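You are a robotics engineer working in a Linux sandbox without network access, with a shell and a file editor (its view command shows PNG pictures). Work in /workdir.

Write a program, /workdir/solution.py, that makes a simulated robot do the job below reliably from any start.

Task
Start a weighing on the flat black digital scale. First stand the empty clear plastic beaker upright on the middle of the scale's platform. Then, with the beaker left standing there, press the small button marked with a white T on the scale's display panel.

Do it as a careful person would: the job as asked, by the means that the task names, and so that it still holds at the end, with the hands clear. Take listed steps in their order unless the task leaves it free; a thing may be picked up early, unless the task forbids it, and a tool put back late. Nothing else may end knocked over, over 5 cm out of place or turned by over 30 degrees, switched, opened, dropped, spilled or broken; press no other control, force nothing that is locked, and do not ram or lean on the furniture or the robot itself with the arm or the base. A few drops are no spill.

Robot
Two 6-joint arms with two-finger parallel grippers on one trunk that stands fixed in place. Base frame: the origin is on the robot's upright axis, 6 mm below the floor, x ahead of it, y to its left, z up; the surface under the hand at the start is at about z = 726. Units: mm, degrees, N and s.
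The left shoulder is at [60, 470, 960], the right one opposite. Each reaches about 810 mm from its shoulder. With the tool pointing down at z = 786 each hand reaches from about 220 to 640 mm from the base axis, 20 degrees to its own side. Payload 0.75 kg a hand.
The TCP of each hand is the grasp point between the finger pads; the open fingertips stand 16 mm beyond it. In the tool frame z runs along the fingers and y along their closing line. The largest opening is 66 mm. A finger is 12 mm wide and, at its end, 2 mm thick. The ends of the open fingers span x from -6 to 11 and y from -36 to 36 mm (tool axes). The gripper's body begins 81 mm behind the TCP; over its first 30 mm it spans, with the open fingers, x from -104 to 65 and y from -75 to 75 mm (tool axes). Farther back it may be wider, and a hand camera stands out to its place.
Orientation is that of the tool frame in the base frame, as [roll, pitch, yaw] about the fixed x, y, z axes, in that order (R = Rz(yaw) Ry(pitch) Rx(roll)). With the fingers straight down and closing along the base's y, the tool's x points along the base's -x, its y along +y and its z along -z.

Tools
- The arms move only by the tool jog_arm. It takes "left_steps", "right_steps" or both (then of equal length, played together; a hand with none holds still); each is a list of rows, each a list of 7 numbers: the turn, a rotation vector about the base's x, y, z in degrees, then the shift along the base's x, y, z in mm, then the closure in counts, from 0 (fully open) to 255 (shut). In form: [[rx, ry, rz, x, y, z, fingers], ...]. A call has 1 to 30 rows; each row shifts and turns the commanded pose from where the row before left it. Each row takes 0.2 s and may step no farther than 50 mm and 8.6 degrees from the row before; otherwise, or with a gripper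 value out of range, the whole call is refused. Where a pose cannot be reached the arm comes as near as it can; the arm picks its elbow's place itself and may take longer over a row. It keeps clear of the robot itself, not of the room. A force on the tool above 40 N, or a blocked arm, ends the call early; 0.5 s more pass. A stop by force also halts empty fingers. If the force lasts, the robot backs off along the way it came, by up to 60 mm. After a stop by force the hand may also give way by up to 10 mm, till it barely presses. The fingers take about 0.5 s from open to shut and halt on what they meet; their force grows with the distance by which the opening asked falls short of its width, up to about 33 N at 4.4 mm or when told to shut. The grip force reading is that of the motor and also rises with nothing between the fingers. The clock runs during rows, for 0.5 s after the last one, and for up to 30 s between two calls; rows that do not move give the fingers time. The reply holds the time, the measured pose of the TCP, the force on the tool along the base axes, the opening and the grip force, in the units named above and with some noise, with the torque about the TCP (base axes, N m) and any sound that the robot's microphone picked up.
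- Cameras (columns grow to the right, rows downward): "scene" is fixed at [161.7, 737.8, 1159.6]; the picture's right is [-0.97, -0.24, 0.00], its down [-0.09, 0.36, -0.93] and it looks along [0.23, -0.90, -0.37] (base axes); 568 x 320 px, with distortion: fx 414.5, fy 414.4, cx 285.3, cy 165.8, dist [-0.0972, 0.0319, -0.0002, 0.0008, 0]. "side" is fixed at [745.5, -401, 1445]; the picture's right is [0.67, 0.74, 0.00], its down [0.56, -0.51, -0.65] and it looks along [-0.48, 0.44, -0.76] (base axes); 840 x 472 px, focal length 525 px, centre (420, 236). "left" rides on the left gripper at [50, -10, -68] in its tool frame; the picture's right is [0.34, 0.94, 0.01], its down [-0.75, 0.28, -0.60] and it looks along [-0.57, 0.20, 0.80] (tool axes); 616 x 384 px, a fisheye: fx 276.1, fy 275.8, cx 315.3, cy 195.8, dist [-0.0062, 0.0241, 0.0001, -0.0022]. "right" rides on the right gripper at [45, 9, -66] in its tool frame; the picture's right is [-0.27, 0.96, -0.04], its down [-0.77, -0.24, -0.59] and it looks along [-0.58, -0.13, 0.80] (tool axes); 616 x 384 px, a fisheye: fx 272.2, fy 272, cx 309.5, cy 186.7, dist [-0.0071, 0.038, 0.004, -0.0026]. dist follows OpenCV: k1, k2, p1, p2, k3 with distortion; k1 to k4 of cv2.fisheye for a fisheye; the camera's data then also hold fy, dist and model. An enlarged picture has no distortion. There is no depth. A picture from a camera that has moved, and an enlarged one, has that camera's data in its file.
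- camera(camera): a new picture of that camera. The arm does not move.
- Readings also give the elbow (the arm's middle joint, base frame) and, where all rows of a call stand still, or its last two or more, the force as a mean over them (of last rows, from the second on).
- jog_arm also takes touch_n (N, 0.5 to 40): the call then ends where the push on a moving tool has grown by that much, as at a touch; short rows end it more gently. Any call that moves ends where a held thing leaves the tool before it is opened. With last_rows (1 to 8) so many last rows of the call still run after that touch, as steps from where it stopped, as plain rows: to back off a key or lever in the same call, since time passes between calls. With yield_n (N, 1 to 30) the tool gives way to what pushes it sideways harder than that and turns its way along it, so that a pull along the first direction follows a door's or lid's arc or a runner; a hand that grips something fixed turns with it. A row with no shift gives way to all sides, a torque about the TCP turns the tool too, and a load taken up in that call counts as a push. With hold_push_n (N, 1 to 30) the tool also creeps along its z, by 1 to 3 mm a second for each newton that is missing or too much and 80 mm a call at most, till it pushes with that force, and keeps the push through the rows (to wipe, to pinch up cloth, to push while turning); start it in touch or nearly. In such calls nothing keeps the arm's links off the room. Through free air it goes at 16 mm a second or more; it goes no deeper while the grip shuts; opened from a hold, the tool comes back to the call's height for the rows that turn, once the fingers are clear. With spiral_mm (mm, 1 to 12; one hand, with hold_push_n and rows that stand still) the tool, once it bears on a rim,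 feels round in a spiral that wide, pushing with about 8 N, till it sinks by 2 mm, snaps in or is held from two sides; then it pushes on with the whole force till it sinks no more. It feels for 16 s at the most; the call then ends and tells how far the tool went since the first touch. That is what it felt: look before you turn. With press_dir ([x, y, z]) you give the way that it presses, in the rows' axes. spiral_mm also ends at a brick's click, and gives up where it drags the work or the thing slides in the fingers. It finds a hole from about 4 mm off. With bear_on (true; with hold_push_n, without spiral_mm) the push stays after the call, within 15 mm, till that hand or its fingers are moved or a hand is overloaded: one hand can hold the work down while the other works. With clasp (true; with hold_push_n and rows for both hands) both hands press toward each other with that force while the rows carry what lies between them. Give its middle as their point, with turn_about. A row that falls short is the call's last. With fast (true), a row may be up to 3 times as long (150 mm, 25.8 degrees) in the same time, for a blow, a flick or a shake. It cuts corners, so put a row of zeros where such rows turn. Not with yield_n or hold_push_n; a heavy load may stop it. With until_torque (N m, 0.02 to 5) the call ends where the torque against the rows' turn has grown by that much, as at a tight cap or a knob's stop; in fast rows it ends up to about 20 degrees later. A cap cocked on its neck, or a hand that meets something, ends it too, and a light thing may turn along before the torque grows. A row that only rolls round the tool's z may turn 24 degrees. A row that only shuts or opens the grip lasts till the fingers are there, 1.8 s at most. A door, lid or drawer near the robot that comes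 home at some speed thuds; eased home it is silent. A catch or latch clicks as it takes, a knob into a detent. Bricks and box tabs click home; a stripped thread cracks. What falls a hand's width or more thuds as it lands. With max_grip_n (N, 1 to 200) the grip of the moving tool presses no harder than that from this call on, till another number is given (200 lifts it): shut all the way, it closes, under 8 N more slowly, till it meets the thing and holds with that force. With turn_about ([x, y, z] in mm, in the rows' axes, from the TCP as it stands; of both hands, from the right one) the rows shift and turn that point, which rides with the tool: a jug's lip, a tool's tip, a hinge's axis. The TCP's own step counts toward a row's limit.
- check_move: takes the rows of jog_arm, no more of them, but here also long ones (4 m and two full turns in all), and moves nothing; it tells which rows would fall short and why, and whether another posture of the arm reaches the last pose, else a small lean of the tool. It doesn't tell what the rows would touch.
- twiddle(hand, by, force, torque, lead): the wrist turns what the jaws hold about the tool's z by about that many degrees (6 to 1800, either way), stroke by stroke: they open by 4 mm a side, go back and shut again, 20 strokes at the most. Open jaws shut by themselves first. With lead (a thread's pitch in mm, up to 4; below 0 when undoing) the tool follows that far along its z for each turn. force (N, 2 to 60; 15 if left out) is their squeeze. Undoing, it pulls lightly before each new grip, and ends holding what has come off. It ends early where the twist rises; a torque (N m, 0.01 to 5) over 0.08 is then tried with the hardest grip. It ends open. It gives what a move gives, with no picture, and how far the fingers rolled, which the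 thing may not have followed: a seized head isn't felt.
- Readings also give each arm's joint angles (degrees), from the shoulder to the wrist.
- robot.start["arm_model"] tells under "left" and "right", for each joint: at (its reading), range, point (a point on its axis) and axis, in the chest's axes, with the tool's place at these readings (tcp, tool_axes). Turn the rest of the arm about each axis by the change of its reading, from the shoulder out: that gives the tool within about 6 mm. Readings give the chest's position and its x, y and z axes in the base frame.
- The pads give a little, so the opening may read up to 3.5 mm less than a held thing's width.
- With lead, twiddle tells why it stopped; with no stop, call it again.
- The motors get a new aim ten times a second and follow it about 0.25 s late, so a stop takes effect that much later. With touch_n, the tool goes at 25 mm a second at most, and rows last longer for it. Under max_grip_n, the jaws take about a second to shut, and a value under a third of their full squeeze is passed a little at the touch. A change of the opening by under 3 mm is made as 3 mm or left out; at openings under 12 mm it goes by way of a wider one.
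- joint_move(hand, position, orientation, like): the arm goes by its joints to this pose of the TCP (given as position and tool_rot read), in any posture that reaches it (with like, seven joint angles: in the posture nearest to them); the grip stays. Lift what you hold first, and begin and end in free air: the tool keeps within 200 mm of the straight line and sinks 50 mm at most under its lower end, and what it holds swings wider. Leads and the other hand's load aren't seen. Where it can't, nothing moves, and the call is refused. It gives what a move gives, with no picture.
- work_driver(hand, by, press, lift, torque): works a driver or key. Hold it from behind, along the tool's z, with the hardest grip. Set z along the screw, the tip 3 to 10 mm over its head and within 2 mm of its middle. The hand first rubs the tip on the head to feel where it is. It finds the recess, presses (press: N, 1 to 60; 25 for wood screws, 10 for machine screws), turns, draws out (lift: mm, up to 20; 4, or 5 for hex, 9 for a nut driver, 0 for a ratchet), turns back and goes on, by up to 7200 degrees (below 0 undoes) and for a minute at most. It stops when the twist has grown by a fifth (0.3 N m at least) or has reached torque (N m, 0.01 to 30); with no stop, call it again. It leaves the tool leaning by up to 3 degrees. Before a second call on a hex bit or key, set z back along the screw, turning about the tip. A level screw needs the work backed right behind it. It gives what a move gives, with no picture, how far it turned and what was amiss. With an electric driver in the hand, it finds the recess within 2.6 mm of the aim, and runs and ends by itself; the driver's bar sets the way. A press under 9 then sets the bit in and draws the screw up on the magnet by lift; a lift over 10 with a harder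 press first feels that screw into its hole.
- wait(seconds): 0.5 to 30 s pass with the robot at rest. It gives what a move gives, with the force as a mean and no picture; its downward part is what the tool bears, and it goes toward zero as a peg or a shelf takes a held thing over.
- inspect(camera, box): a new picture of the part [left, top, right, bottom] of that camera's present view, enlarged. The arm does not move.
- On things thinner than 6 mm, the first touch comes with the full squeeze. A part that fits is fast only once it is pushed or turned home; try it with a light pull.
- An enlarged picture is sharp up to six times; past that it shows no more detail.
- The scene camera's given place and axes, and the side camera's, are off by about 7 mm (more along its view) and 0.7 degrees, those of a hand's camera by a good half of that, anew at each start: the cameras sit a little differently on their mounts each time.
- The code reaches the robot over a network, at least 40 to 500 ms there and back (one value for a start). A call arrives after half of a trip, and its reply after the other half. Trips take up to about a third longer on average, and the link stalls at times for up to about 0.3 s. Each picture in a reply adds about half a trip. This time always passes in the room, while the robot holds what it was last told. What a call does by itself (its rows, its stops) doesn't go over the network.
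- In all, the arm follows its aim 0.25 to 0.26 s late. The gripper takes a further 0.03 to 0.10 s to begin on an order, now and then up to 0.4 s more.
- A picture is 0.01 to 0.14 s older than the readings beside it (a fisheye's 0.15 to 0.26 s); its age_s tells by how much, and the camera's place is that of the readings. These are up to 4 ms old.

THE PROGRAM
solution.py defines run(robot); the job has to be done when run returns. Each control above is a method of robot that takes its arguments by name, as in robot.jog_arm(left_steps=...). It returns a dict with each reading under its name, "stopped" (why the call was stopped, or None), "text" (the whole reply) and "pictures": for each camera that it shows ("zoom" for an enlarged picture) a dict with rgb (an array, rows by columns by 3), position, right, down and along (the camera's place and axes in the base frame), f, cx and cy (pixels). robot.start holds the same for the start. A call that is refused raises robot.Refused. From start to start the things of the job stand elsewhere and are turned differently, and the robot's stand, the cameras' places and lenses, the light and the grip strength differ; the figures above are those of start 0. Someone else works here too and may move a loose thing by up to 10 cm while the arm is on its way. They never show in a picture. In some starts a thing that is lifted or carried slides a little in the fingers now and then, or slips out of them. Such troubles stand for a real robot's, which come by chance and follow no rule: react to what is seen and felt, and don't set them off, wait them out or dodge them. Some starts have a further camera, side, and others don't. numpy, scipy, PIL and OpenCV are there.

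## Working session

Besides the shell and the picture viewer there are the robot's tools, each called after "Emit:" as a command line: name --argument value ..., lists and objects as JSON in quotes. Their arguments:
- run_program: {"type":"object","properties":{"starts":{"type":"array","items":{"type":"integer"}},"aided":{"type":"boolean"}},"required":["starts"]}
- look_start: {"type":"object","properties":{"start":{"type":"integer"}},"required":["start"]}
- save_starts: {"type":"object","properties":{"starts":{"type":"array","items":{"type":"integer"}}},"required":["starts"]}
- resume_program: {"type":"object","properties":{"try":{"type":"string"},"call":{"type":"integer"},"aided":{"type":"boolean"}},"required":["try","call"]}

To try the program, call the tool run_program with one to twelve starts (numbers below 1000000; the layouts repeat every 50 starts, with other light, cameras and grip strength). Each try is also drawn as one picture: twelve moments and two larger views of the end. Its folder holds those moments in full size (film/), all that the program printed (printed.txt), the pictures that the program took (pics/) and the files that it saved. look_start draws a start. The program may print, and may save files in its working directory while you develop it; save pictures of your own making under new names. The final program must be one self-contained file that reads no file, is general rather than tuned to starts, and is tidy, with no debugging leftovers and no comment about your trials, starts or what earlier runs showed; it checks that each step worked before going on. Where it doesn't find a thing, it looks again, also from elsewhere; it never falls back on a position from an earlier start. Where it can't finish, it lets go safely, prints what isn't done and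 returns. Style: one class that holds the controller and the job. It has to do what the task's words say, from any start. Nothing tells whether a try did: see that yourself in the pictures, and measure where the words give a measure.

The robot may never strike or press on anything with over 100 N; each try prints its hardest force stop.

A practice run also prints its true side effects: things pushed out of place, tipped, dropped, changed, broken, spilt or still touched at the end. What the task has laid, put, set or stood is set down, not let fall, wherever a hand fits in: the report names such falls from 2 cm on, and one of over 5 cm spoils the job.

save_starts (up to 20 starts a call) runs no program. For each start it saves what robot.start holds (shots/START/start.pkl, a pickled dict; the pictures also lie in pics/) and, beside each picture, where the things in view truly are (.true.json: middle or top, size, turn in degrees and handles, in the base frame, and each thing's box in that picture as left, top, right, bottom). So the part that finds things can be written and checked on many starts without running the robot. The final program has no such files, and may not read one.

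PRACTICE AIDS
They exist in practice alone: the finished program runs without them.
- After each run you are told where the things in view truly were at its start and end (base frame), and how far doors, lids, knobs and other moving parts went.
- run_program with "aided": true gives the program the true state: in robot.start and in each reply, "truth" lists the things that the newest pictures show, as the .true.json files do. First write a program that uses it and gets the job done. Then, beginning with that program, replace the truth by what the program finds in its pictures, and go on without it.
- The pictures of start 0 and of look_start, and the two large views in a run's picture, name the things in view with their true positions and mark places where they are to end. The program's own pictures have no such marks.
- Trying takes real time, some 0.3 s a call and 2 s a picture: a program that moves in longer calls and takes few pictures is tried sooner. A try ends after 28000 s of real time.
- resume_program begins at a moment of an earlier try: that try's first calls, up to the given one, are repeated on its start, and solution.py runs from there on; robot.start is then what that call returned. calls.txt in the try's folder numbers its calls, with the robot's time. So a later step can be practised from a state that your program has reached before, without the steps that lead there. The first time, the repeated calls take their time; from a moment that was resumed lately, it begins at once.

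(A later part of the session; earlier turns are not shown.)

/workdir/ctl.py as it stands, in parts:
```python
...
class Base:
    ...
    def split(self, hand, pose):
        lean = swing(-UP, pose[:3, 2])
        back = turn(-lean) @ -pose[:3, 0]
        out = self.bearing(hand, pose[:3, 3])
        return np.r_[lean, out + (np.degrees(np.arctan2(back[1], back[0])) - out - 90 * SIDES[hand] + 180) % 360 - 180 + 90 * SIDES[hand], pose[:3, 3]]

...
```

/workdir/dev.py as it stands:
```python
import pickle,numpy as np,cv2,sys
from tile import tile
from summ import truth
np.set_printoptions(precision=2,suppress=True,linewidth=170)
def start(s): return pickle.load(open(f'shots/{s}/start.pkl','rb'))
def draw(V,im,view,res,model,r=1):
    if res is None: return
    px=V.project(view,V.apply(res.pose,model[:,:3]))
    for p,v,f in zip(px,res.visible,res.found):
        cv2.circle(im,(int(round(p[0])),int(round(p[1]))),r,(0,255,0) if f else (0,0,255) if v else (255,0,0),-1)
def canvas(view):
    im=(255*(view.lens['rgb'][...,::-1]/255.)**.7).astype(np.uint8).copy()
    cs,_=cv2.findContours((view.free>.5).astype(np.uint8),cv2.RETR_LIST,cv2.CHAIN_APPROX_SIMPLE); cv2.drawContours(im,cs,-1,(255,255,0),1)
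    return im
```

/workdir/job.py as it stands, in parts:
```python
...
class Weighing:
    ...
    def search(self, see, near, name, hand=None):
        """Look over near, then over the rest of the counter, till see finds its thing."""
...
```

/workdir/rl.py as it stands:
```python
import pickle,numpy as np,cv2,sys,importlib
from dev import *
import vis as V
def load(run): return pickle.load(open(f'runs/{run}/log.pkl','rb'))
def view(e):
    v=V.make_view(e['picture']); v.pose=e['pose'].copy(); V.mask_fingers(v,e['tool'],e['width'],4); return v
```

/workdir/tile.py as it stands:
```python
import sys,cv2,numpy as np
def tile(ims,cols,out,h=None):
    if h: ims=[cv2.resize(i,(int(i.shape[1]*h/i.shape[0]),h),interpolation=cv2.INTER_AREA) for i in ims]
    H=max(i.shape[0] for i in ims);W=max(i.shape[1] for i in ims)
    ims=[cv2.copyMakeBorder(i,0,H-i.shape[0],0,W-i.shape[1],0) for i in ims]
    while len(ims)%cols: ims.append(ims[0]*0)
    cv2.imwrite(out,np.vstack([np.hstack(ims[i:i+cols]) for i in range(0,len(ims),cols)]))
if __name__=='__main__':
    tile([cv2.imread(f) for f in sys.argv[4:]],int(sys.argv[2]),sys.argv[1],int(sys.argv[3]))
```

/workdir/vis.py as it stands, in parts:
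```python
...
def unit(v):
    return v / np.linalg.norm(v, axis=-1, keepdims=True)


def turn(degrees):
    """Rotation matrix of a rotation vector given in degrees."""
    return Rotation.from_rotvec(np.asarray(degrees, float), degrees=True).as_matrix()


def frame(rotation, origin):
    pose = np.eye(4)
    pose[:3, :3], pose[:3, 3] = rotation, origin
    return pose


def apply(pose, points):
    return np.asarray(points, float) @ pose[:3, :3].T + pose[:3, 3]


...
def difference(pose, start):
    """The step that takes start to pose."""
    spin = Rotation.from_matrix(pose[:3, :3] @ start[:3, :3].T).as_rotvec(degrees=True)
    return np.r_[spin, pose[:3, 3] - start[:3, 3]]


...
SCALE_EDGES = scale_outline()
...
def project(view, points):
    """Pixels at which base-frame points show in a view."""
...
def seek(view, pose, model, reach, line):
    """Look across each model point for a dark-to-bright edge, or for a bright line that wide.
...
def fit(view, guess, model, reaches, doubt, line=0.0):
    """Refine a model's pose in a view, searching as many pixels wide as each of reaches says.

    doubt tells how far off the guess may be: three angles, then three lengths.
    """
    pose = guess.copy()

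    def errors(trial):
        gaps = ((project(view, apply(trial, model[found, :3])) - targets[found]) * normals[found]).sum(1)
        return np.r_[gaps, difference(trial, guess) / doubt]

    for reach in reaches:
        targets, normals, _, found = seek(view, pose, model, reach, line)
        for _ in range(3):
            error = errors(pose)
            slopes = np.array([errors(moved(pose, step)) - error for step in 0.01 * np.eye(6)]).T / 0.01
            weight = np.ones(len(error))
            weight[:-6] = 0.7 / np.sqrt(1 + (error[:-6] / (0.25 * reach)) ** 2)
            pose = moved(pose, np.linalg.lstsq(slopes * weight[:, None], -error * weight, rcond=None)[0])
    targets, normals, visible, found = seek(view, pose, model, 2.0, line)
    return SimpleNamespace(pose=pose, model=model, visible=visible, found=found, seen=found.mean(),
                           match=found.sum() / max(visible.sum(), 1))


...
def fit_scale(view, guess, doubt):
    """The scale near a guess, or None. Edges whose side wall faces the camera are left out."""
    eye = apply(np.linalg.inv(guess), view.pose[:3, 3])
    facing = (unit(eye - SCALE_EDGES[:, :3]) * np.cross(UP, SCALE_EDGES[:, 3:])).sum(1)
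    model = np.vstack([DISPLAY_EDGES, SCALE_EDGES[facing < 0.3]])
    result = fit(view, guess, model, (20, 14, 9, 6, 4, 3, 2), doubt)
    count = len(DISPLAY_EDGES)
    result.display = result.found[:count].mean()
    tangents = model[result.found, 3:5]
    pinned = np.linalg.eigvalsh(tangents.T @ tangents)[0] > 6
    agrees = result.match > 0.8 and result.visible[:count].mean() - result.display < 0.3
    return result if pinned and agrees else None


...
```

View /tmp/o.png

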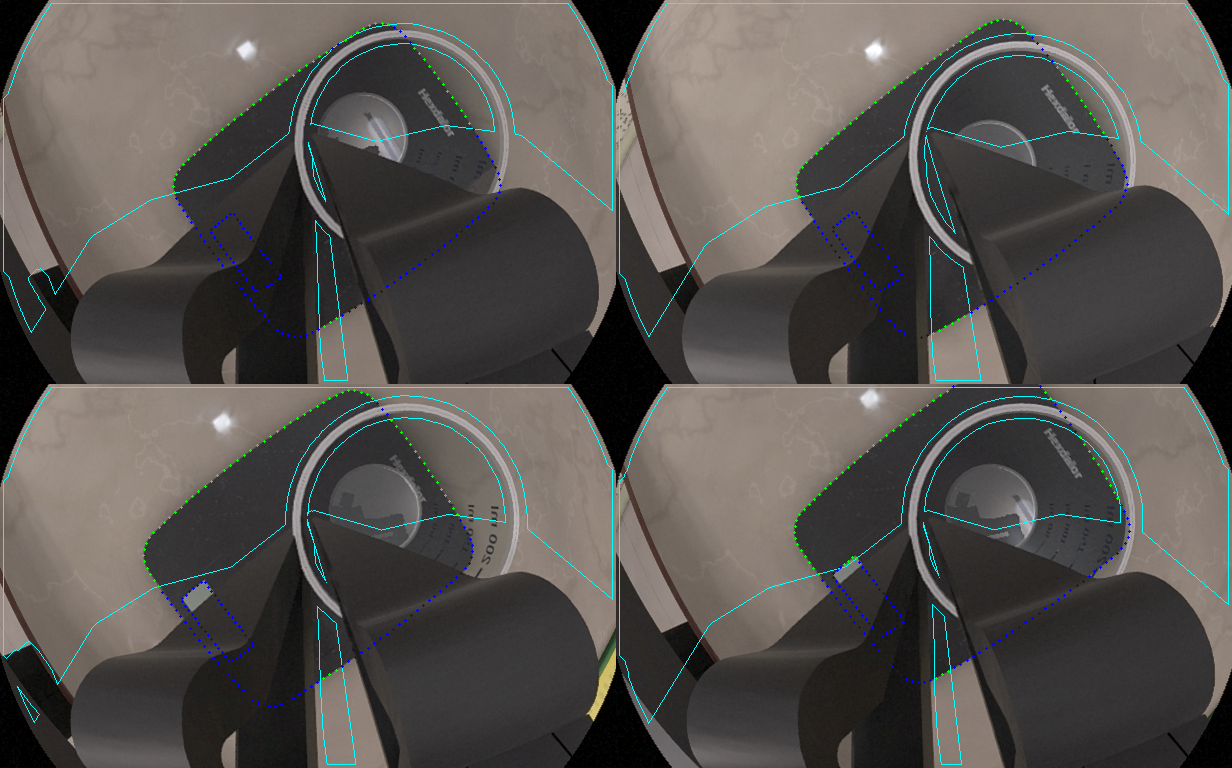

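Emit:
run_program --starts '[2,4,5,6,7,8,9,10,11,12,13,14]' --aided true

```text
start 2: the program ran to its end; ended at 125 s after 76 calls; force stops 0; side effects: none; picture: runs/008_start2/film.png
truly, at the start (base frame, mm): plastic beaker middle [445.0, 125.0, 765.0], turned 158.0 degrees; kitchen scale pan top [490.0, -150.0, 737.0], turned -89.0 degrees; kitchen scale tare button middle [387.0, -207.0, 738.0], slid to -0.0 (shut 0.0, open 2.0); kitchen scale middle [472.0, -150.0, 728.0], turned -89.0 degrees; sponge middle [513.0, -584.0, 733.0]
truly, at the end (base frame, mm): plastic beaker middle [491.0, -144.0, 783.0], turned 122.0 degrees; kitchen scale pan top [490.0, -150.0, 737.0], turned -89.0 degrees; kitchen scale tare button middle [387.0, -207.0, 738.0], slid to -0.0 (shut 0.0, open 2.0); sponge middle [513.0, -584.0, 733.0]; kitchen scale middle [472.0, -150.0, 728.0], turned -89.0 degrees; antiseptic bottle middle [672.0, 399.0, 735.0], turned -3.0 degrees; plaster pack middle [643.0, 257.0, 725.0], turned -97.0 degrees; tablet strip middle [654.0, 255.0, 733.0], turned -97.0 degrees; bottle cap middle [674.0, 442.0, 734.0], turned -3.0 degrees; tablet strip middle [647.0, 516.0, 722.0], turned 1.0 degrees; short tablet strip middle [695.0, 455.0, 738.0], turned 86.0 degrees; digital thermometer middle [482.0, -680.0, 724.0], turned -93.0 degrees; cut tablet strip middle [706.0, 426.0, 725.0], turned -93.0 degrees; thermometer button middle [535.0, -683.0, 729.0], slid to -0.0 (shut 0.0, open 1.0); first-aid box middle [753.0, 393.0, 756.0], turned -93.0 degrees
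truly, parts that move: kitchen scale tare button slides from 0 (shut) to 2 (open) mm: -0 at the start, -0 to 2 on the way, -0 at the end; thermometer button slides from 0 (shut) to 1 (open) mm: -0 at the start, -0 to -0 on the way, -0 at the end
Done: the beaker stands on the scale and the scale is tared.

start 4: the program ran to its end; ended at 84 s after 55 calls; force stops 0; side effects: none; picture: runs/008_start4/film.png
truly, at the start (base frame, mm): plastic beaker middle [461.0, 260.0, 769.0], turned -92.0 degrees; kitchen scale pan top [542.0, 0.0, 741.0], turned -100.0 degrees; kitchen scale tare button middle [431.0, -37.0, 742.0], slid to -0.0 (shut 0.0, open 2.0); kitchen scale middle [525.0, 3.0, 732.0], turned -100.0 degrees; plaster pack middle [613.0, 411.0, 729.0], turned -105.0 degrees; tablet strip middle [623.0, 407.0, 737.0], turned -105.0 degrees; tube cap middle [695.0, 395.0, 734.0], turned 13.0 degrees; ointment tube middle [686.0, 434.0, 729.0], turned 13.0 degrees; medicine spoon middle [670.0, 513.0, 730.0], turned -81.0 degrees
truly, at the end (base frame, mm): plastic beaker middle [545.0, -2.0, 787.0], turned -110.0 degrees; kitchen scale pan top [542.0, 0.0, 741.0], turned -100.0 degrees; kitchen scale tare button middle [431.0, -37.0, 742.0], slid to -0.0 (shut 0.0, open 2.0); sponge middle [570.0, -432.0, 737.0]; plaster pack middle [613.0, 411.0, 729.0], turned -105.0 degrees; tablet strip middle [623.0, 407.0, 737.0], turned -105.0 degrees; digital thermometer middle [618.0, -536.0, 728.0], turned -83.0 degrees; tube cap middle [695.0, 395.0, 734.0], turned 13.0 degrees; ointment tube middle [686.0, 434.0, 729.0], turned 13.0 degrees; thermometer button middle [670.0, -530.0, 733.0], slid to -0.0 (shut 0.0, open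 1.0); medicine spoon middle [670.0, 513.0, 730.0], turned -81.0 degrees; first-aid box middle [693.0, 568.0, 760.0], turned -83.0 degrees; tablet strip middle [566.0, 670.0, 726.0], turned 11.0 degrees; crepe bandage middle [736.0, 449.0, 745.0]
truly, parts that move: kitchen scale tare button slides from 0 (shut) to 2 (open) mm: -0 at the start, -0 to 2 on the way, -0 at the end; thermometer button slides from 0 (shut) to 1 (open) mm: -0 at the start, -0 to -0 on the way, -0 at the end
Done: the beaker stands on the scale and the scale is tared.

start 5: the program ran to its end; ended at 84 s after 54 calls; force stops 0; side effects: none; picture: runs/008_start5/film.png
truly, at the start (base frame, mm): plastic beaker middle [394.0, 112.0, 763.0], turned 161.0 degrees; kitchen scale pan top [459.0, -115.0, 735.0], turned -94.0 degrees; kitchen scale tare button middle [351.0, -163.0, 736.0], slid to -0.0 (shut 0.0, open 2.0); kitchen scale middle [441.0, -114.0, 726.0], turned -94.0 degrees; tablet strip middle [540.0, 308.0, 730.0], turned -95.0 degrees; plaster pack middle [530.0, 310.0, 722.0], turned -95.0 degrees; tube cap middle [659.0, 257.0, 727.0], turned 5.0 degrees; ointment tube middle [656.0, 296.0, 722.0], turned 5.0 degrees; crepe bandage middle [707.0, 305.0, 738.0]; antiseptic bottle middle [599.0, 431.0, 732.0], turned 0.0 degrees
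truly, at the end (base frame, mm): plastic beaker middle [461.0, -115.0, 781.0], turned 141.0 degrees; kitchen scale pan top [459.0, -115.0, 735.0], turned -94.0 degrees; kitchen scale tare button middle [351.0, -163.0, 736.0], slid to -0.0 (shut 0.0, open 2.0); tablet strip middle [540.0, 308.0, 730.0], turned -95.0 degrees; plaster pack middle [530.0, 310.0, 722.0], turned -95.0 degrees; antiseptic bottle middle [599.0, 431.0, 732.0], turned 0.0 degrees; sponge middle [440.0, -562.0, 731.0]; bottle cap middle [599.0, 474.0, 732.0], turned 0.0 degrees; short tablet strip middle [620.0, 488.0, 735.0], turned 89.0 degrees; tablet strip middle [568.0, 547.0, 719.0], turned 3.0 degrees; first-aid box middle [681.0, 429.0, 754.0], turned -90.0 degrees; kitchen scale middle [441.0, -114.0, 726.0], turned -94.0 degrees; ointment tube middle [656.0, 296.0, 722.0], turned 5.0 degrees; tube cap middle [659.0, 257.0, 727.0], turned 5.0 degrees; digital thermometer middle [460.0, -656.0, 721.0], turned -91.0 degrees; first-aid box lid middle [655.0, -518.0, 721.0], turned -75.0 degrees
truly, parts that move: kitchen scale tare button slides from 0 (shut) to 2 (open) mm: -0 at the start, -0 to 2 on the way, -0 at the end
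Done: the beaker stands on the scale and the scale is tared.

start 6: the program ran to its end; ended at 79 s after 52 calls; force stops 0; side effects: none; picture: runs/008_start6/film.png
truly, at the start (base frame, mm): plastic beaker middle [436.0, 178.0, 757.0], turned -150.0 degrees; kitchen scale pan top [492.0, -59.0, 729.0], turned -91.0 degrees; kitchen scale tare button middle [386.0, -112.0, 730.0], slid to -0.0 (shut 0.0, open 2.0); kitchen scale middle [474.0, -59.0, 720.0], turned -91.0 degrees; plaster pack middle [597.0, 340.0, 717.0], turned -85.0 degrees; tablet strip middle [607.0, 340.0, 725.0], turned -85.0 degrees; tube cap middle [673.0, 331.0, 722.0], turned 11.0 degrees; ointment tube middle [665.0, 370.0, 717.0], turned 11.0 degrees; sponge middle [506.0, -494.0, 725.0]; antiseptic bottle middle [595.0, 498.0, 727.0], turned 6.0 degrees
truly, at the end (base frame, mm): plastic beaker middle [494.0, -60.0, 775.0], turned -165.0 degrees; kitchen scale pan top [492.0, -59.0, 729.0], turned -91.0 degrees; kitchen scale tare button middle [386.0, -112.0, 730.0], slid to -0.0 (shut 0.0, open 2.0); sponge middle [506.0, -494.0, 725.0]; tablet strip middle [607.0, 340.0, 725.0], turned -85.0 degrees; plaster pack middle [597.0, 340.0, 717.0], turned -85.0 degrees; antiseptic bottle middle [595.0, 498.0, 727.0], turned 6.0 degrees; bottle cap middle [591.0, 541.0, 727.0], turned 6.0 degrees; short tablet strip middle [610.0, 557.0, 730.0], turned 95.0 degrees; ointment tube middle [665.0, 370.0, 717.0], turned 11.0 degrees; cut tablet strip middle [625.0, 530.0, 717.0], turned -84.0 degrees; digital thermometer middle [567.0, -597.0, 716.0], turned -85.0 degrees; tablet strip middle [553.0, 610.0, 714.0], turned 9.0 degrees; tube cap middle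 [673.0, 331.0, 722.0], turned 11.0 degrees; first-aid box middle [677.0, 505.0, 748.0], turned -85.0 degrees; thermometer button middle [620.0, -593.0, 721.0], slid to -0.0 (shut 0.0, open 1.0)
truly, parts that move: kitchen scale tare button slides from 0 (shut) to 2 (open) mm: -0 at the start, -0 to 1.6 on the way, -0 at the end; thermometer button slides from 0 (shut) to 1 (open) mm: -0 at the start, -0 to -0 on the way, -0 at the end
Done: the beaker stands on the scale and the scale is tared.

start 7: the program ran to its end; ended at 103 s after 52 calls; force stops 0; side effects: none; picture: runs/008_start7/film.png
truly, at the start (base frame, mm): plastic beaker middle [383.0, 80.0, 761.0], turned -93.0 degrees; kitchen scale pan top [469.0, -107.0, 733.0], turned -88.0 degrees; kitchen scale tare button middle [367.0, -165.0, 734.0], slid to -0.0 (shut 0.0, open 2.0); sponge middle [461.0, -466.0, 729.0]; kitchen scale middle [451.0, -108.0, 724.0], turned -88.0 degrees; first-aid box lid middle [702.0, -490.0, 719.0], turned -51.0 degrees; digital thermometer middle [498.0, -640.0, 720.0], turned -88.0 degrees; thermometer button middle [551.0, -639.0, 725.0], slid to -0.0 (shut 0.0, open 1.0); plaster pack middle [566.0, 285.0, 720.0], turned -77.0 degrees; tablet strip middle [577.0, 287.0, 728.0], turned -76.0 degrees
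truly, at the end (base frame, mm): plastic beaker middle [469.0, -112.0, 779.0], turned -115.0 degrees; kitchen scale pan top [469.0, -107.0, 733.0], turned -88.0 degrees; kitchen scale tare button middle [367.0, -165.0, 734.0], slid to -0.0 (shut 0.0, open 2.0); sponge middle [461.0, -466.0, 729.0]; tablet strip middle [577.0, 287.0, 728.0], turned -76.0 degrees; antiseptic bottle middle [593.0, 451.0, 730.0], turned 2.0 degrees; plaster pack middle [566.0, 285.0, 720.0], turned -77.0 degrees; bottle cap middle [591.0, 494.0, 730.0], turned 2.0 degrees; short tablet strip middle [611.0, 509.0, 734.0], turned 91.0 degrees; tablet strip middle [558.0, 566.0, 717.0], turned 6.0 degrees; kitchen scale middle [451.0, -108.0, 724.0], turned -88.0 degrees; first-aid box middle [675.0, 453.0, 752.0], turned -88.0 degrees; ointment tube middle [655.0, 319.0, 721.0], turned 8.0 degrees; tube cap middle [660.0, 280.0, 726.0], turned 8.0 degrees; digital thermometer middle [498.0, -640.0, 720.0], turned -88.0 degrees; thermometer button middle [551.0, -639.0, 725.0], slid to -0.0 (shut 0.0, open 1.0)
truly, parts that move: kitchen scale tare button slides from 0 (shut) to 2 (open) mm: -0 at the start, -0 to 2 on the way, -0 at the end; thermometer button slides from 0 (shut) to 1 (open) mm: -0 at the start, -0 to -0 on the way, -0 at the end
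Done: the beaker stands on the scale and the scale is tared.

start 8: the program ran to its end; ended at 96 s after 50 calls; force stops 0; side effects: none; picture: runs/008_start8/film.png
truly, at the start (base frame, mm): plastic beaker middle [379.0, 36.0, 757.0], turned 104.0 degrees; kitchen scale pan top [448.0, -133.0, 729.0], turned -97.0 degrees; kitchen scale tare button middle [338.0, -174.0, 730.0], slid to -0.0 (shut 0.0, open 2.0); sponge middle [432.0, -452.0, 725.0]; kitchen scale middle [430.0, -131.0, 720.0], turned -97.0 degrees; first-aid box lid middle [637.0, -533.0, 715.0], turned -59.0 degrees; digital thermometer middle [422.0, -659.0, 715.0], turned -95.0 degrees
truly, at the end (base frame, mm): plastic beaker middle [451.0, -132.0, 775.0], turned 88.0 degrees; kitchen scale pan top [448.0, -133.0, 729.0], turned -97.0 degrees; kitchen scale tare button middle [338.0, -174.0, 730.0], slid to -0.0 (shut 0.0, open 2.0); sponge middle [432.0, -452.0, 725.0]; tablet strip middle [586.0, 295.0, 724.0], turned -99.0 degrees; plaster pack middle [576.0, 298.0, 716.0], turned -100.0 degrees; kitchen scale middle [430.0, -131.0, 720.0], turned -97.0 degrees; short tablet strip middle [660.0, 470.0, 730.0], turned 85.0 degrees; tablet strip middle [612.0, 533.0, 713.0], turned -1.0 degrees; first-aid box lid middle [637.0, -533.0, 715.0], turned -59.0 degrees; digital thermometer middle [422.0, -659.0, 715.0], turned -95.0 degrees; thermometer button middle [474.0, -664.0, 721.0], slid to -0.0 (shut 0.0, open 1.0); first-aid box middle [717.0, 408.0, 748.0], turned -94.0 degrees; ointment tube middle [682.0, 277.0, 716.0], turned 1.0 degrees; tube cap middle [683.0, 238.0, 722.0], turned 1.0 degrees; antiseptic bottle middle [750.0, 439.0,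 729.0], turned -94.0 degrees
truly, parts that move: kitchen scale tare button slides from 0 (shut) to 2 (open) mm: -0 at the start, -0 to 2 on the way, -0 at the end; thermometer button slides from 0 (shut) to 1 (open) mm: -0 at the start, -0 to -0 on the way, -0 at the end
Done: the beaker stands on the scale and the scale is tared.

start 9: the program ran to its end; ended at 127 s after 82 calls; force stops 0; side effects: none; picture: runs/008_start9/film.png
truly, at the start (base frame, mm): plastic beaker middle [469.0, 125.0, 764.0], turned 27.0 degrees; kitchen scale pan top [492.0, -118.0, 736.0], turned -107.0 degrees; kitchen scale tare button middle [377.0, -141.0, 737.0], slid to -0.0 (shut 0.0, open 2.0); kitchen scale middle [475.0, -113.0, 727.0], turned -107.0 degrees; sponge middle [436.0, -454.0, 732.0]; plaster pack middle [613.0, 289.0, 724.0], turned -106.0 degrees; tablet strip middle [623.0, 286.0, 732.0], turned -105.0 degrees; tube cap middle [719.0, 254.0, 729.0], turned 3.0 degrees; ointment tube middle [717.0, 293.0, 724.0], turned 3.0 degrees; first-aid box lid middle [687.0, -519.0, 723.0], turned -39.0 degrees
truly, at the end (base frame, mm): plastic beaker middle [495.0, -117.0, 782.0], turned -6.0 degrees; kitchen scale pan top [492.0, -118.0, 736.0], turned -107.0 degrees; kitchen scale tare button middle [377.0, -141.0, 737.0], slid to -0.0 (shut 0.0, open 2.0); sponge middle [436.0, -454.0, 732.0]; plaster pack middle [613.0, 289.0, 724.0], turned -106.0 degrees; tablet strip middle [623.0, 286.0, 732.0], turned -105.0 degrees; kitchen scale middle [475.0, -113.0, 727.0], turned -107.0 degrees; digital thermometer middle [480.0, -650.0, 723.0], turned -93.0 degrees; tablet strip middle [641.0, 547.0, 721.0], turned 1.0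 degrees; thermometer button middle [533.0, -653.0, 728.0], slid to -0.0 (shut 0.0, open 1.0); first-aid box lid middle [687.0, -519.0, 723.0], turned -39.0 degrees; ointment tube middle [717.0, 293.0, 724.0], turned 3.0 degrees; first-aid box middle [748.0, 425.0, 755.0], turned -93.0 degrees; tube cap middle [719.0, 254.0, 729.0], turned 3.0 degrees
truly, parts that move: kitchen scale tare button slides from 0 (shut) to 2 (open) mm: -0 at the start, -0 to 2 on the way, -0 at the end; thermometer button slides from 0 (shut) to 1 (open) mm: -0 at the start, -0 to -0 on the way, -0 at the end
Done: the beaker stands on the scale and the scale is tared.

start 10: the program ran to its end; ended at 116 s after 63 calls; force stops 0; side effects: none; picture: runs/008_start10/film.png
truly, at the start (base frame, mm): plastic beaker middle [403.0, 24.0, 764.0], turned 110.0 degrees; kitchen scale pan top [483.0, -108.0, 736.0], turned -81.0 degrees; kitchen scale tare button middle [388.0, -178.0, 737.0], slid to -0.0 (shut 0.0, open 2.0); kitchen scale middle [465.0, -110.0, 727.0], turned -81.0 degrees; sponge middle [467.0, -522.0, 732.0]; plaster pack middle [571.0, 298.0, 724.0], turned -76.0 degrees; tablet strip middle [582.0, 300.0, 732.0], turned -76.0 degrees
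truly, at the end (base frame, mm): plastic beaker middle [482.0, -110.0, 782.0], turned 93.0 degrees; kitchen scale pan top [483.0, -108.0, 736.0], turned -81.0 degrees; kitchen scale tare button middle [388.0, -178.0, 737.0], slid to -0.0 (shut 0.0, open 2.0); sponge middle [467.0, -522.0, 732.0]; tablet strip middle [582.0, 300.0, 732.0], turned -76.0 degrees; plaster pack middle [571.0, 298.0, 724.0], turned -76.0 degrees; antiseptic bottle middle [595.0, 451.0, 734.0], turned 3.0 degrees; bottle cap middle [593.0, 494.0, 734.0], turned 3.0 degrees; short tablet strip middle [612.0, 509.0, 737.0], turned 92.0 degrees; tablet strip middle [557.0, 566.0, 721.0], turned 7.0 degrees; cut tablet strip middle [626.0, 482.0, 724.0], turned -87.0 degrees; kitchen scale middle [465.0, -110.0, 727.0], turned -81.0 degrees; first-aid box middle [677.0, 455.0, 755.0], turned -87.0 degrees; ointment tube middle [660.0, 321.0, 724.0], turned 9.0 degrees; tube cap middle [666.0, 282.0, 729.0], turned 9.0 degrees; digital thermometer middle [522.0, -642.0, 723.0], turned -87.0 degrees
truly, parts that move: kitchen scale tare button slides from 0 (shut) to 2 (open) mm: -0 at the start, -0 to 2 on the way, -0 at the end
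Setback: the scale does not show under the hand
Done: the beaker stands on the scale and the scale is tared.

start 11: the program ran to its end; ended at 135 s after 86 calls; force stops 0; side effects: none; picture: runs/008_start11/film.png
truly, at the start (base frame, mm): plastic beaker middle [460.0, 78.0, 762.0], turned -146.0 degrees; kitchen scale pan top [524.0, -85.0, 734.0], turned -89.0 degrees; kitchen scale tare button middle [422.0, -143.0, 735.0], slid to -0.0 (shut 0.0, open 2.0); kitchen scale middle [506.0, -86.0, 725.0], turned -89.0 degrees; plaster pack middle [587.0, 349.0, 721.0], turned -91.0 degrees; tablet strip middle [597.0, 348.0, 729.0], turned -91.0 degrees; tube cap middle [684.0, 325.0, 727.0], turned 13.0 degrees; ointment tube middle [675.0, 363.0, 722.0], turned 13.0 degrees; sponge middle [578.0, -483.0, 730.0]
truly, at the end (base frame, mm): plastic beaker middle [524.0, -88.0, 780.0], turned -172.0 degrees; kitchen scale pan top [524.0, -85.0, 734.0], turned -89.0 degrees; kitchen scale tare button middle [422.0, -143.0, 735.0], slid to -0.0 (shut 0.0, open 2.0); sponge middle [578.0, -483.0, 730.0]; tablet strip middle [597.0, 348.0, 729.0], turned -91.0 degrees; plaster pack middle [587.0, 349.0, 721.0], turned -91.0 degrees; antiseptic bottle middle [602.0, 489.0, 731.0], turned 7.0 degrees; bottle cap middle [596.0, 531.0, 731.0], turned 7.0 degrees; short tablet strip middle [615.0, 548.0, 735.0], turned 96.0 degrees; ointment tube middle [675.0, 363.0, 722.0], turned 13.0 degrees; tablet strip middle [556.0, 600.0, 718.0], turned 11.0 degrees; tube cap middle [684.0, 325.0, 727.0], turned 13.0 degrees; first-aid box middle [683.0, 498.0, 753.0], turned -83.0 degrees; kitchen scale middle [506.0, -86.0, 725.0], turned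 -89.0 degrees; digital thermometer middle [603.0, -607.0, 721.0], turned -83.0 degrees; crepe bandage middle [725.0, 379.0, 737.0]
truly, parts that move: kitchen scale tare button slides from 0 (shut) to 2 (open) mm: -0 at the start, -0 to 2 on the way, -0 at the end; thermometer button slides from 0 (shut) to 1 (open) mm: -0 at the start, -0 to -0 on the way, -0 at the end
Setback: the beaker has been moved
Done: the beaker stands on the scale and the scale is tared.

start 12: the program ran to its end; ended at 141 s after 74 calls; force stops 0; side effects: none; picture: runs/008_start12/film.png
truly, at the start (base frame, mm): plastic beaker middle [467.0, 185.0, 764.0], turned -54.0 degrees; kitchen scale pan top [528.0, -50.0, 736.0], turned -84.0 degrees; kitchen scale tare button middle [430.0, -115.0, 737.0], slid to -0.0 (shut 0.0, open 2.0); kitchen scale middle [510.0, -52.0, 727.0], turned -84.0 degrees; sponge middle [551.0, -422.0, 732.0]; tablet strip middle [627.0, 352.0, 731.0], turned -129.0 degrees; plaster pack middle [619.0, 359.0, 723.0], turned -129.0 degrees
truly, at the end (base frame, mm): plastic beaker middle [531.0, -48.0, 782.0], turned -102.0 degrees; kitchen scale pan top [528.0, -50.0, 736.0], turned -84.0 degrees; kitchen scale tare button middle [430.0, -115.0, 737.0], slid to -0.0 (shut 0.0, open 2.0); sponge middle [551.0, -422.0, 732.0]; tablet strip middle [627.0, 352.0, 731.0], turned -129.0 degrees; plaster pack middle [619.0, 359.0, 723.0], turned -129.0 degrees; digital thermometer middle [572.0, -583.0, 723.0], turned -88.0 degrees; antiseptic bottle middle [658.0, 509.0, 733.0], turned 3.0 degrees; thermometer button middle [625.0, -581.0, 728.0], slid to -0.0 (shut 0.0, open 1.0); bottle cap middle [656.0, 552.0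, 733.0], turned 3.0 degrees; ointment tube middle [721.0, 378.0, 724.0], turned 8.0 degrees; short tablet strip middle [676.0, 567.0, 737.0], turned 92.0 degrees; tube cap middle [726.0, 339.0, 729.0], turned 8.0 degrees; tablet strip middle [622.0, 624.0, 720.0], turned 6.0 degrees; kitchen scale middle [510.0, -52.0, 727.0], turned -84.0 degrees
truly, parts that move: kitchen scale tare button slides from 0 (shut) to 2 (open) mm: -0 at the start, -0 to 2 on the way, -0 at the end; thermometer button slides from 0 (shut) to 1 (open) mm: -0 at the start, -0 to -0 on the way, -0 at the end
Done: the beaker stands on the scale and the scale is tared.

start 13: the program ran to its end; ended at 82 s after 54 calls; force stops 0; side effects: none; picture: runs/008_start13/film.png
truly, at the start (base frame, mm): plastic beaker middle [416.0, 105.0, 763.0], turned 102.0 degrees; kitchen scale pan top [471.0, -65.0, 735.0], turned -89.0 degrees; kitchen scale tare button middle [369.0, -122.0, 736.0], slid to -0.0 (shut 0.0, open 2.0); kitchen scale middle [453.0, -65.0, 726.0], turned -89.0 degrees; sponge middle [434.0, -491.0, 731.0]; first-aid box lid middle [717.0, -465.0, 721.0], turned -46.0 degrees; plaster pack middle [548.0, 316.0, 722.0], turned -107.0 degrees; tablet strip middle [558.0, 312.0, 730.0], turned -107.0 degrees; digital thermometer middle [508.0, -614.0, 721.0], turned -88.0 degrees; thermometer button middle [561.0, -612.0, 727.0], slid to -0.0 (shut 0.0, open 1.0)
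truly, at the end (base frame, mm): plastic beaker middle [470.0, -64.0, 781.0], turned 96.0 degrees; kitchen scale pan top [471.0, -65.0, 735.0], turned -89.0 degrees; kitchen scale tare button middle [369.0, -122.0, 736.0], slid to -0.0 (shut 0.0, open 2.0); sponge middle [434.0, -491.0, 731.0]; tablet strip middle [558.0, 312.0, 730.0], turned -107.0 degrees; plaster pack middle [548.0, 316.0, 722.0], turned -107.0 degrees; antiseptic bottle middle [598.0, 478.0, 732.0], turned 2.0 degrees; bottle cap middle [596.0, 521.0, 732.0], turned 2.0 degrees; digital thermometer middle [508.0, -614.0, 721.0], turned -88.0 degrees; short tablet strip middle [616.0, 536.0, 736.0], turned 92.0 degrees; thermometer button middle [561.0, -612.0, 727.0], slid to -0.0 (shut 0.0, open 1.0); cut tablet strip middle [629.0, 508.0, 722.0], turned -88.0 degrees; tablet strip middle [562.0, 593.0, 719.0], turned 6.0 degrees; ointment tube middle [661.0, 346.0, 722.0], turned 8.0 degrees; vitamin strip middle [658.0, 466.0, 723.0], turned -87.0 degrees; tube cap middle [666.0, 307.0, 728.0], turned 8.0 degrees
truly, parts that move: kitchen scale tare button slides from 0 (shut) to 2 (open) mm: -0 at the start, -0 to 2 on the way, -0 at the end; thermometer button slides from 0 (shut) to 1 (open) mm: -0 at the start, -0 to -0 on the way, -0 at the end
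Done: the beaker stands on the scale and the scale is tared.

start 14: the program ran to its end; ended at 92 s after 58 calls; force stops 0; side effects: none; picture: runs/008_start14/film.png
truly, at the start (base frame, mm): plastic beaker middle [446.0, 227.0, 776.0], turned 127.0 degrees; kitchen scale pan top [489.0, -71.0, 747.0], turned -97.0 degrees; kitchen scale tare button middle [379.0, -114.0, 749.0], slid to -0.0 (shut 0.0, open 2.0); kitchen scale middle [471.0, -69.0, 738.0], turned -97.0 degrees; plaster pack middle [585.0, 319.0, 735.0], turned -78.0 degrees; tablet strip middle [595.0, 320.0, 743.0], turned -78.0 degrees; sponge middle [497.0, -402.0, 744.0]
truly, at the end (base frame, mm): plastic beaker middle [492.0, -74.0, 794.0], turned 105.0 degrees; kitchen scale pan top [489.0, -71.0, 747.0], turned -97.0 degrees; kitchen scale tare button middle [379.0, -114.0, 749.0], slid to -0.0 (shut 0.0, open 2.0); sponge middle [497.0, -402.0, 744.0]; tablet strip middle [595.0, 320.0, 743.0], turned -78.0 degrees; plaster pack middle [585.0, 319.0, 735.0], turned -78.0 degrees; digital thermometer middle [516.0, -610.0, 734.0], turned -88.0 degrees; thermometer button middle [569.0, -608.0, 739.0], slid to -0.0 (shut 0.0, open 1.0); tablet strip middle [572.0, 597.0, 732.0], turned 6.0 degrees; ointment tube middle [670.0, 350.0, 735.0], turned 8.0 degrees; tube cap middle [676.0, 311.0, 740.0], turned 8.0 degrees; first-aid box middle [690.0, 484.0, 766.0], turned -88.0 degrees; kitchen scale middle [471.0, -69.0, 738.0], turned -97.0 degrees; first-aid box lid middle [707.0, -471.0, 734.0], turned -88.0 degrees; crepe bandage middle [722.0, 361.0, 751.0]
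truly, parts that move: kitchen scale tare button slides from 0 (shut) to 2 (open) mm: -0 at the start, -0 to 2 on the way, -0 at the end; thermometer button slides from 0 (shut) to 1 (open) mm: -0 at the start, -0 to -0 on the way, -0 at the end
Done: the beaker stands on the scale and the scale is tared.
```

```bash
cd /workdir && cat > st.py <<'E'
import re,sys,glob
for d in sorted(glob.glob(f'runs/{sys.argv[1]}_*'),key=lambda s:int(s.split('start')[1])):
    out=[]
    for l in open(d+'/log.txt'):
        if l.startswith(' '): continue
        w=l.split(); m=re.search(r'\| B \[(.*?)\] (\d+) (\d+)',l); ww=re.search(r' w ([\d.]+)',l)
        if 'RAISED' in l: out.append('!'+w[1]); continue
        if not m: continue
        if w[1] in('pick_up','lift','carry'): out.append(f"{w[1][0]}{m[2]}°w{ww[1]}")
        if w[1]=='release': out.append('R |')
        if w[1]=='plan': 
            p=l.split('(')[1].split(')')[0].replace("'",'').replace(', ','')
            p=p[0]+p[-8:].lstrip('tf').replace('.0','')
            if not out or out[-1]!=p: out.append(p)
    print(d.split('start')[1],' '.join(out))
E
python3 st.py 008; grep -n -B6 -A3 RAISED runs/008_start10/log.txt | cut -c1-170 | head -24;  grep -n -B8 -A1 RAISED runs/008_start11/log.txt | cut -c1-170 | head -24
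```

```text
2 l5False p3°w6.5 l4°w5.9 c4°w5.7 c1°w5.7 R | r35True p2°w5.9 l2°w6.2 c3°w6.2 c3°w6.2 R |
4 l35True p2°w6.2 l3°w6.1 c2°w5.9 c2°w5.9 R |
5 r35True p1°w6.5 l4°w5.7 c0°w5.7 c1°w5.7 R |
6 l35True p2°w6.9 l1°w6.9 c2°w6.9 c2°w6.9 R |
7 r35True p0°w6.0 l2°w6.0 c1°w5.8 c0°w5.8 R |
8 r35True p1°w6.0 l3°w5.6 c2°w5.2 c1°w5.2 c1°w5.2 R |
9 l5False p1°w6.4 l1°w6.4 c0°w6.2 c1°w6.2 R | r35True p0°w5.9 l1°w5.9 c1°w5.9 c1°w5.7 R |
10 r35True p1°w5.7 l1°w5.7 c1°w5.7 c1°w5.7 R | !aim_at_button !press_tare
11 r35True !pick_up l5False p1°w6.5 l1°w6.4 c3°w5.6 c2°w5.6 R | r35True p0°w5.9 l3°w5.7 c2°w5.6 c2°w5.6 R |
12 l5False p2°w6.2 l4°w5.8 c1°w5.6 c1°w5.6 R | r35True p4°w6.7 l3°w6.7 c1°w6.7 c1°w6.7 R |
13 l35True p1°w6.1 l0°w6.1 c4°w5.7 c1°w5.7 c2°w5.7 R |
14 l5False l35True p0°w5.9 l1°w5.9 c3°w5.7 c4°w5.7 R |
53-    . r [ 383.2 -179.8  798.1] [ 0.   0.3 -0.3 -0.3 -1.2 -0.7] F [0.1, 1.1, -8.1] [ -7.   34.  150.8]  | B [482, -110, 782] 0 736 P [483, -108, 736]
54-    look 10 right 1.00
55-65.2 track_scale True goal [473.8 -92.5 735.5] lev [[0.0, 0.0], [3.2, 2.3]] | B [482, -110, 782] 0 736 P [483, -108, 736]
56-    . r [ 384.8 -178.   766.8] [ 0.1  0.1 -0.3  0.2 -0.4  1. ] F [-7.6, -7.7, 5.8] [ -8.   29.2 152. ]  | B [482, -110, 782] 0 736 P [483, -108, 736]
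57-    look 11 right 1.00
58-67.7 track_scale False goal [473.8 -92.5 735.5] lev [[0.0, 0.0], [3.2, 2.3]] | B [482, -110, 782] 0 736 P [483, -108, 736]
59:67.7 aim_at_button RAISED the scale does not show under the hand | B [482, -110, 782] 0 736 P [483, -108, 736]
60:67.7 press_tare RAISED the scale does not show under the hand | B [482, -110, 782] 0 736 P [483, -108, 736]
61-    . r [ 388.3 -174.7  891. ] [-0.2 -0.  -0.3  3.5  3.3 -2. ] F [1.3, -0.8, -9.0] [ -5.4  49.7 148.9]  | B [482, -110, 782] 0 736 P [483, -108, 736]
62-    . r [ 448.9 -117.3  966.5] [-0.2  0.  -1.5  5.1  7.1  2.5] F [-11.1, -8.3, 0.1] [ 17.1  40.4 143.1]  | B [482, -110, 782] 0 736 P [483, -108, 736]
63-    look 12 right 1.00
9-16.8 search  | B [460, 78, 762] 0 716 P [524, -85, 734]
10-16.8 overview  goal [526.3 -78.5 727.2] lev [[0.0, 0.0], [2.8, 1.6]] | B [460, 78, 762] 0 716 P [524, -85, 734]
11-16.8 handover_spot [342.1  36.  709.2] | B [460, 78, 762] 0 716 P [524, -85, 734]
12-16.8 plan ('right', 35.0, True) | B [460, 78, 762] 0 716 P [524, -85, 734]
13-    . r [436.2  81.4 910. ] [ 0.9 -0.3 -0.4  1.   1.6 -3.4] F [-17.4, -23.6, -1.9] [ 13.3  51.2 151.5]  | B [460, 78, 762] 0 716 P [524, -85, 734]
14-    look 4 right 1.00
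15-    . r [431.1  87.8 837.3] [-0.1 -0.2  0.4  1.1  0.2 -0.9] F [3.5, 2.6, 4.6] [ 15.7  41.2 146.9]  | B [537, 70, 762] 0 716 P [524, -85, 734]
16-    look 5 right 1.00
17:23.6 pick_up RAISED the beaker has been moved | B [537, 70, 762] 0 716 P [524, -85, 734]
18-23.6 plan ('left', 35.0, False) | B [537, 70, 762] 0 716 P [524, -85, 734]
```

```bash
cd /workdir && cat > t2.py <<'E'
from rl import *
import os
L=load(sys.argv[1]); fs=[]
for i in map(int,sys.argv[2:]):
    e=L[i]; v=view(e)
    sc=e['scale']; yaw=np.degrees(np.arctan2(sc[1,0],sc[0,0])); guess=V.frame(V.turn(yaw*V.UP),sc[:3,3])
    eye = V.apply(np.linalg.inv(guess), v.pose[:3, 3])
    facing = (V.unit(eye - V.SCALE_EDGES[:, :3]) * np.cross(V.UP, V.SCALE_EDGES[:, 3:])).sum(1)
    model = np.vstack([V.DISPLAY_EDGES, V.SCALE_EDGES[facing < 0.3]])
    r=V.fit(v,guess,model,(20, 14, 9, 6, 4, 3, 2),V.TRACKED)
    t=model[r.found,3:5]; n=len(V.DISPLAY_EDGES)
    print(i,r.match,r.seen,np.linalg.eigvalsh(t.T@t),r.visible[:n].mean(),r.found[:n].mean(),V.apply(r.pose,V.BUTTON),V.difference(r.pose,guess))
    im=canvas(v); draw(V,im,v,r,model)
    p=V.project(v,V.apply(r.pose,V.BUTTON)); cv2.drawMarker(im,(int(p[0]),int(p[1])),(0,255,255),cv2.MARKER_CROSS,9,1)
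    cv2.imwrite(f'/tmp/a{i}.png',im); fs.append(f'/tmp/a{i}.png')
os.system('python3 tile.py /tmp/o.png 2 384 '+' '.join(fs))
E
python3 t2.py 008_start10 9 10 11 15; sed -n 44,52p runs/008_start10/log.txt | cut -c1-130
```

```text
9 1.0 0.6411764705882353 [50.25 58.75] 1.0 1.0 [ 386.39 -173.9   738.6 ] [ 0.23  0.7   0.87 -7.61  7.05  3.4 ]
10 0.8252427184466019 0.5 [40.38 44.62] 1.0 1.0 [ 387.55 -172.89  738.62] [-0.13  0.24  0.55  0.46  1.66  0.11]
11 0.7959183673469388 0.4588235294117647 [38. 40.] 1.0 1.0 [ 387.82 -172.57  738.69] [-0.01  0.44  0.15  0.06  0.5  -0.02]
15 0.8061224489795918 0.4647058823529412 [38.88 40.12] 1.0 1.0 [ 387.98 -172.62  738.81] [ 0.24  0.31  0.17 -0.16  0.08  0.25]
53.7 search  | B [482, -110, 782] 0 736 P [483, -108, 736]
53.7 overview  goal [ 481.  -101.6  732. ] lev [[0.0, 0.0], [3.2, 2.3]] | B [482, -110, 782] 0 736 P [483, -108, 736]
53.7 beaker_stands True [ 2.4 -2.8  4.1] | B [482, -110, 782] 0 736 P [483, -108, 736]
    . r [ 388.  -186.2  872.6] [ 1.   0.5  1.6 -1.8 -1.7  2.7] F [1.3, 0.0, 5.3] [ -3.6  45.2 145.4]  | B [482, -110, 782] 0 736 P
    look 9 right 1.00
58.5 track_scale True goal [473.3 -94.3 735.3] lev [[0.0, 0.0], [3.2, 2.3]] | B [482, -110, 782] 0 736 P [483, -108, 736]
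    . r [ 378.8 -181.2  794.1] [-0.9  0.4  0.4 -4.7 -2.6 -4.7] F [2.7, 1.2, 6.0] [ -8.   34.1 151.3]  | B [482, -110, 782] 0 736 P
    . r [ 382.  -177.   796.9] [-0.2  0.1  0.1 -1.5  1.6 -1.9] F [-3.4, -1.5, -6.5] [ -7.5  33.9 151.3]  | B [482, -110, 782] 0 73
    . r [ 381.5 -180.1  795.8] [-0.5  0.2  0.1 -2.  -1.5 -3. ] F [9.6, 10.7, -6.1] [ -7.5  34.  151.1]  | B [482, -110, 782] 0 736
```

View /tmp/o.png

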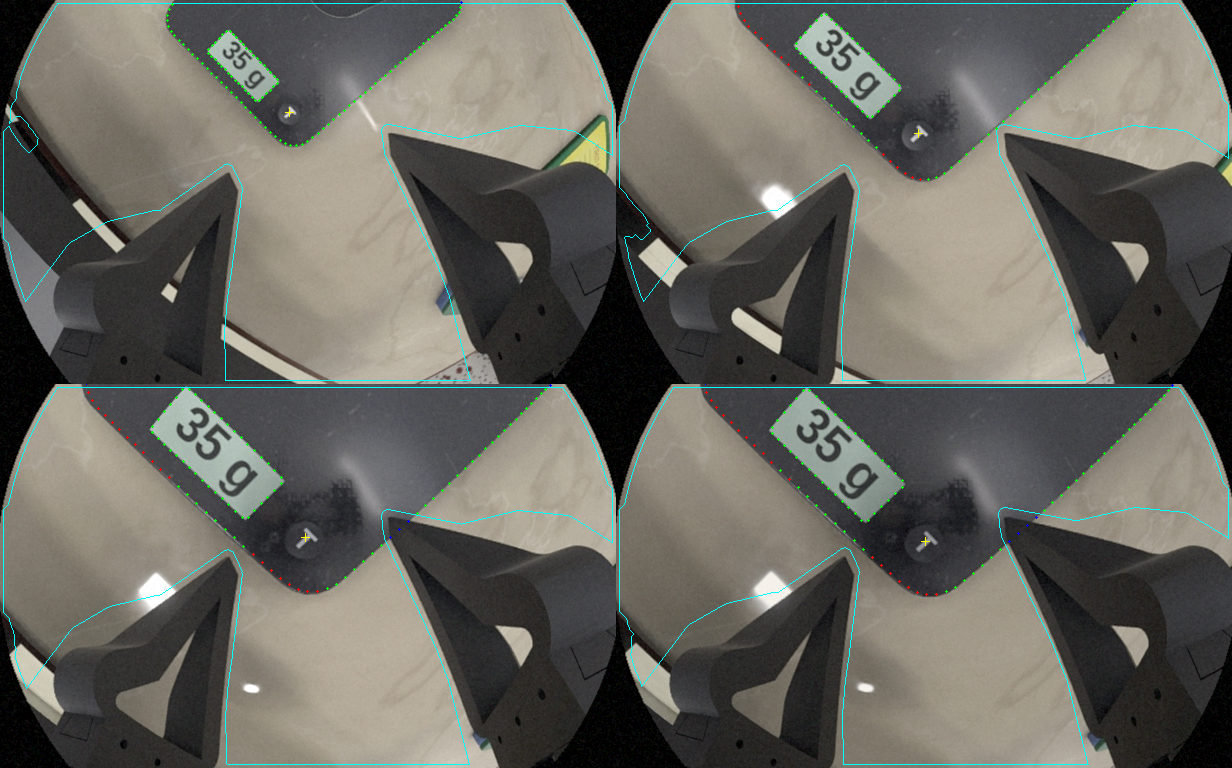

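```bash
cd /workdir && python3 - <<'E'
v=open('vis.py').read()
v=v.replace("seek(view, pose, model, 2.0, line)","seek(view, pose, model, reaches[-1], line)")
v=v.replace('''    result = fit(view, guess, model, (20, 14, 9, 6, 4, 3, 2), doubt)
''','''    slack = 1.8 * view.lens["f"] / max(eye[2], 80)
    result = fit(view, guess, model, np.maximum((20, 14, 9, 6, 4, 3, 2), slack), doubt)
''')
open('vis.py','w').write(v)
E
cat vis.py job.py wrap.py > solution.py && python3 -c "import solution"
```

```text
(no output)
```

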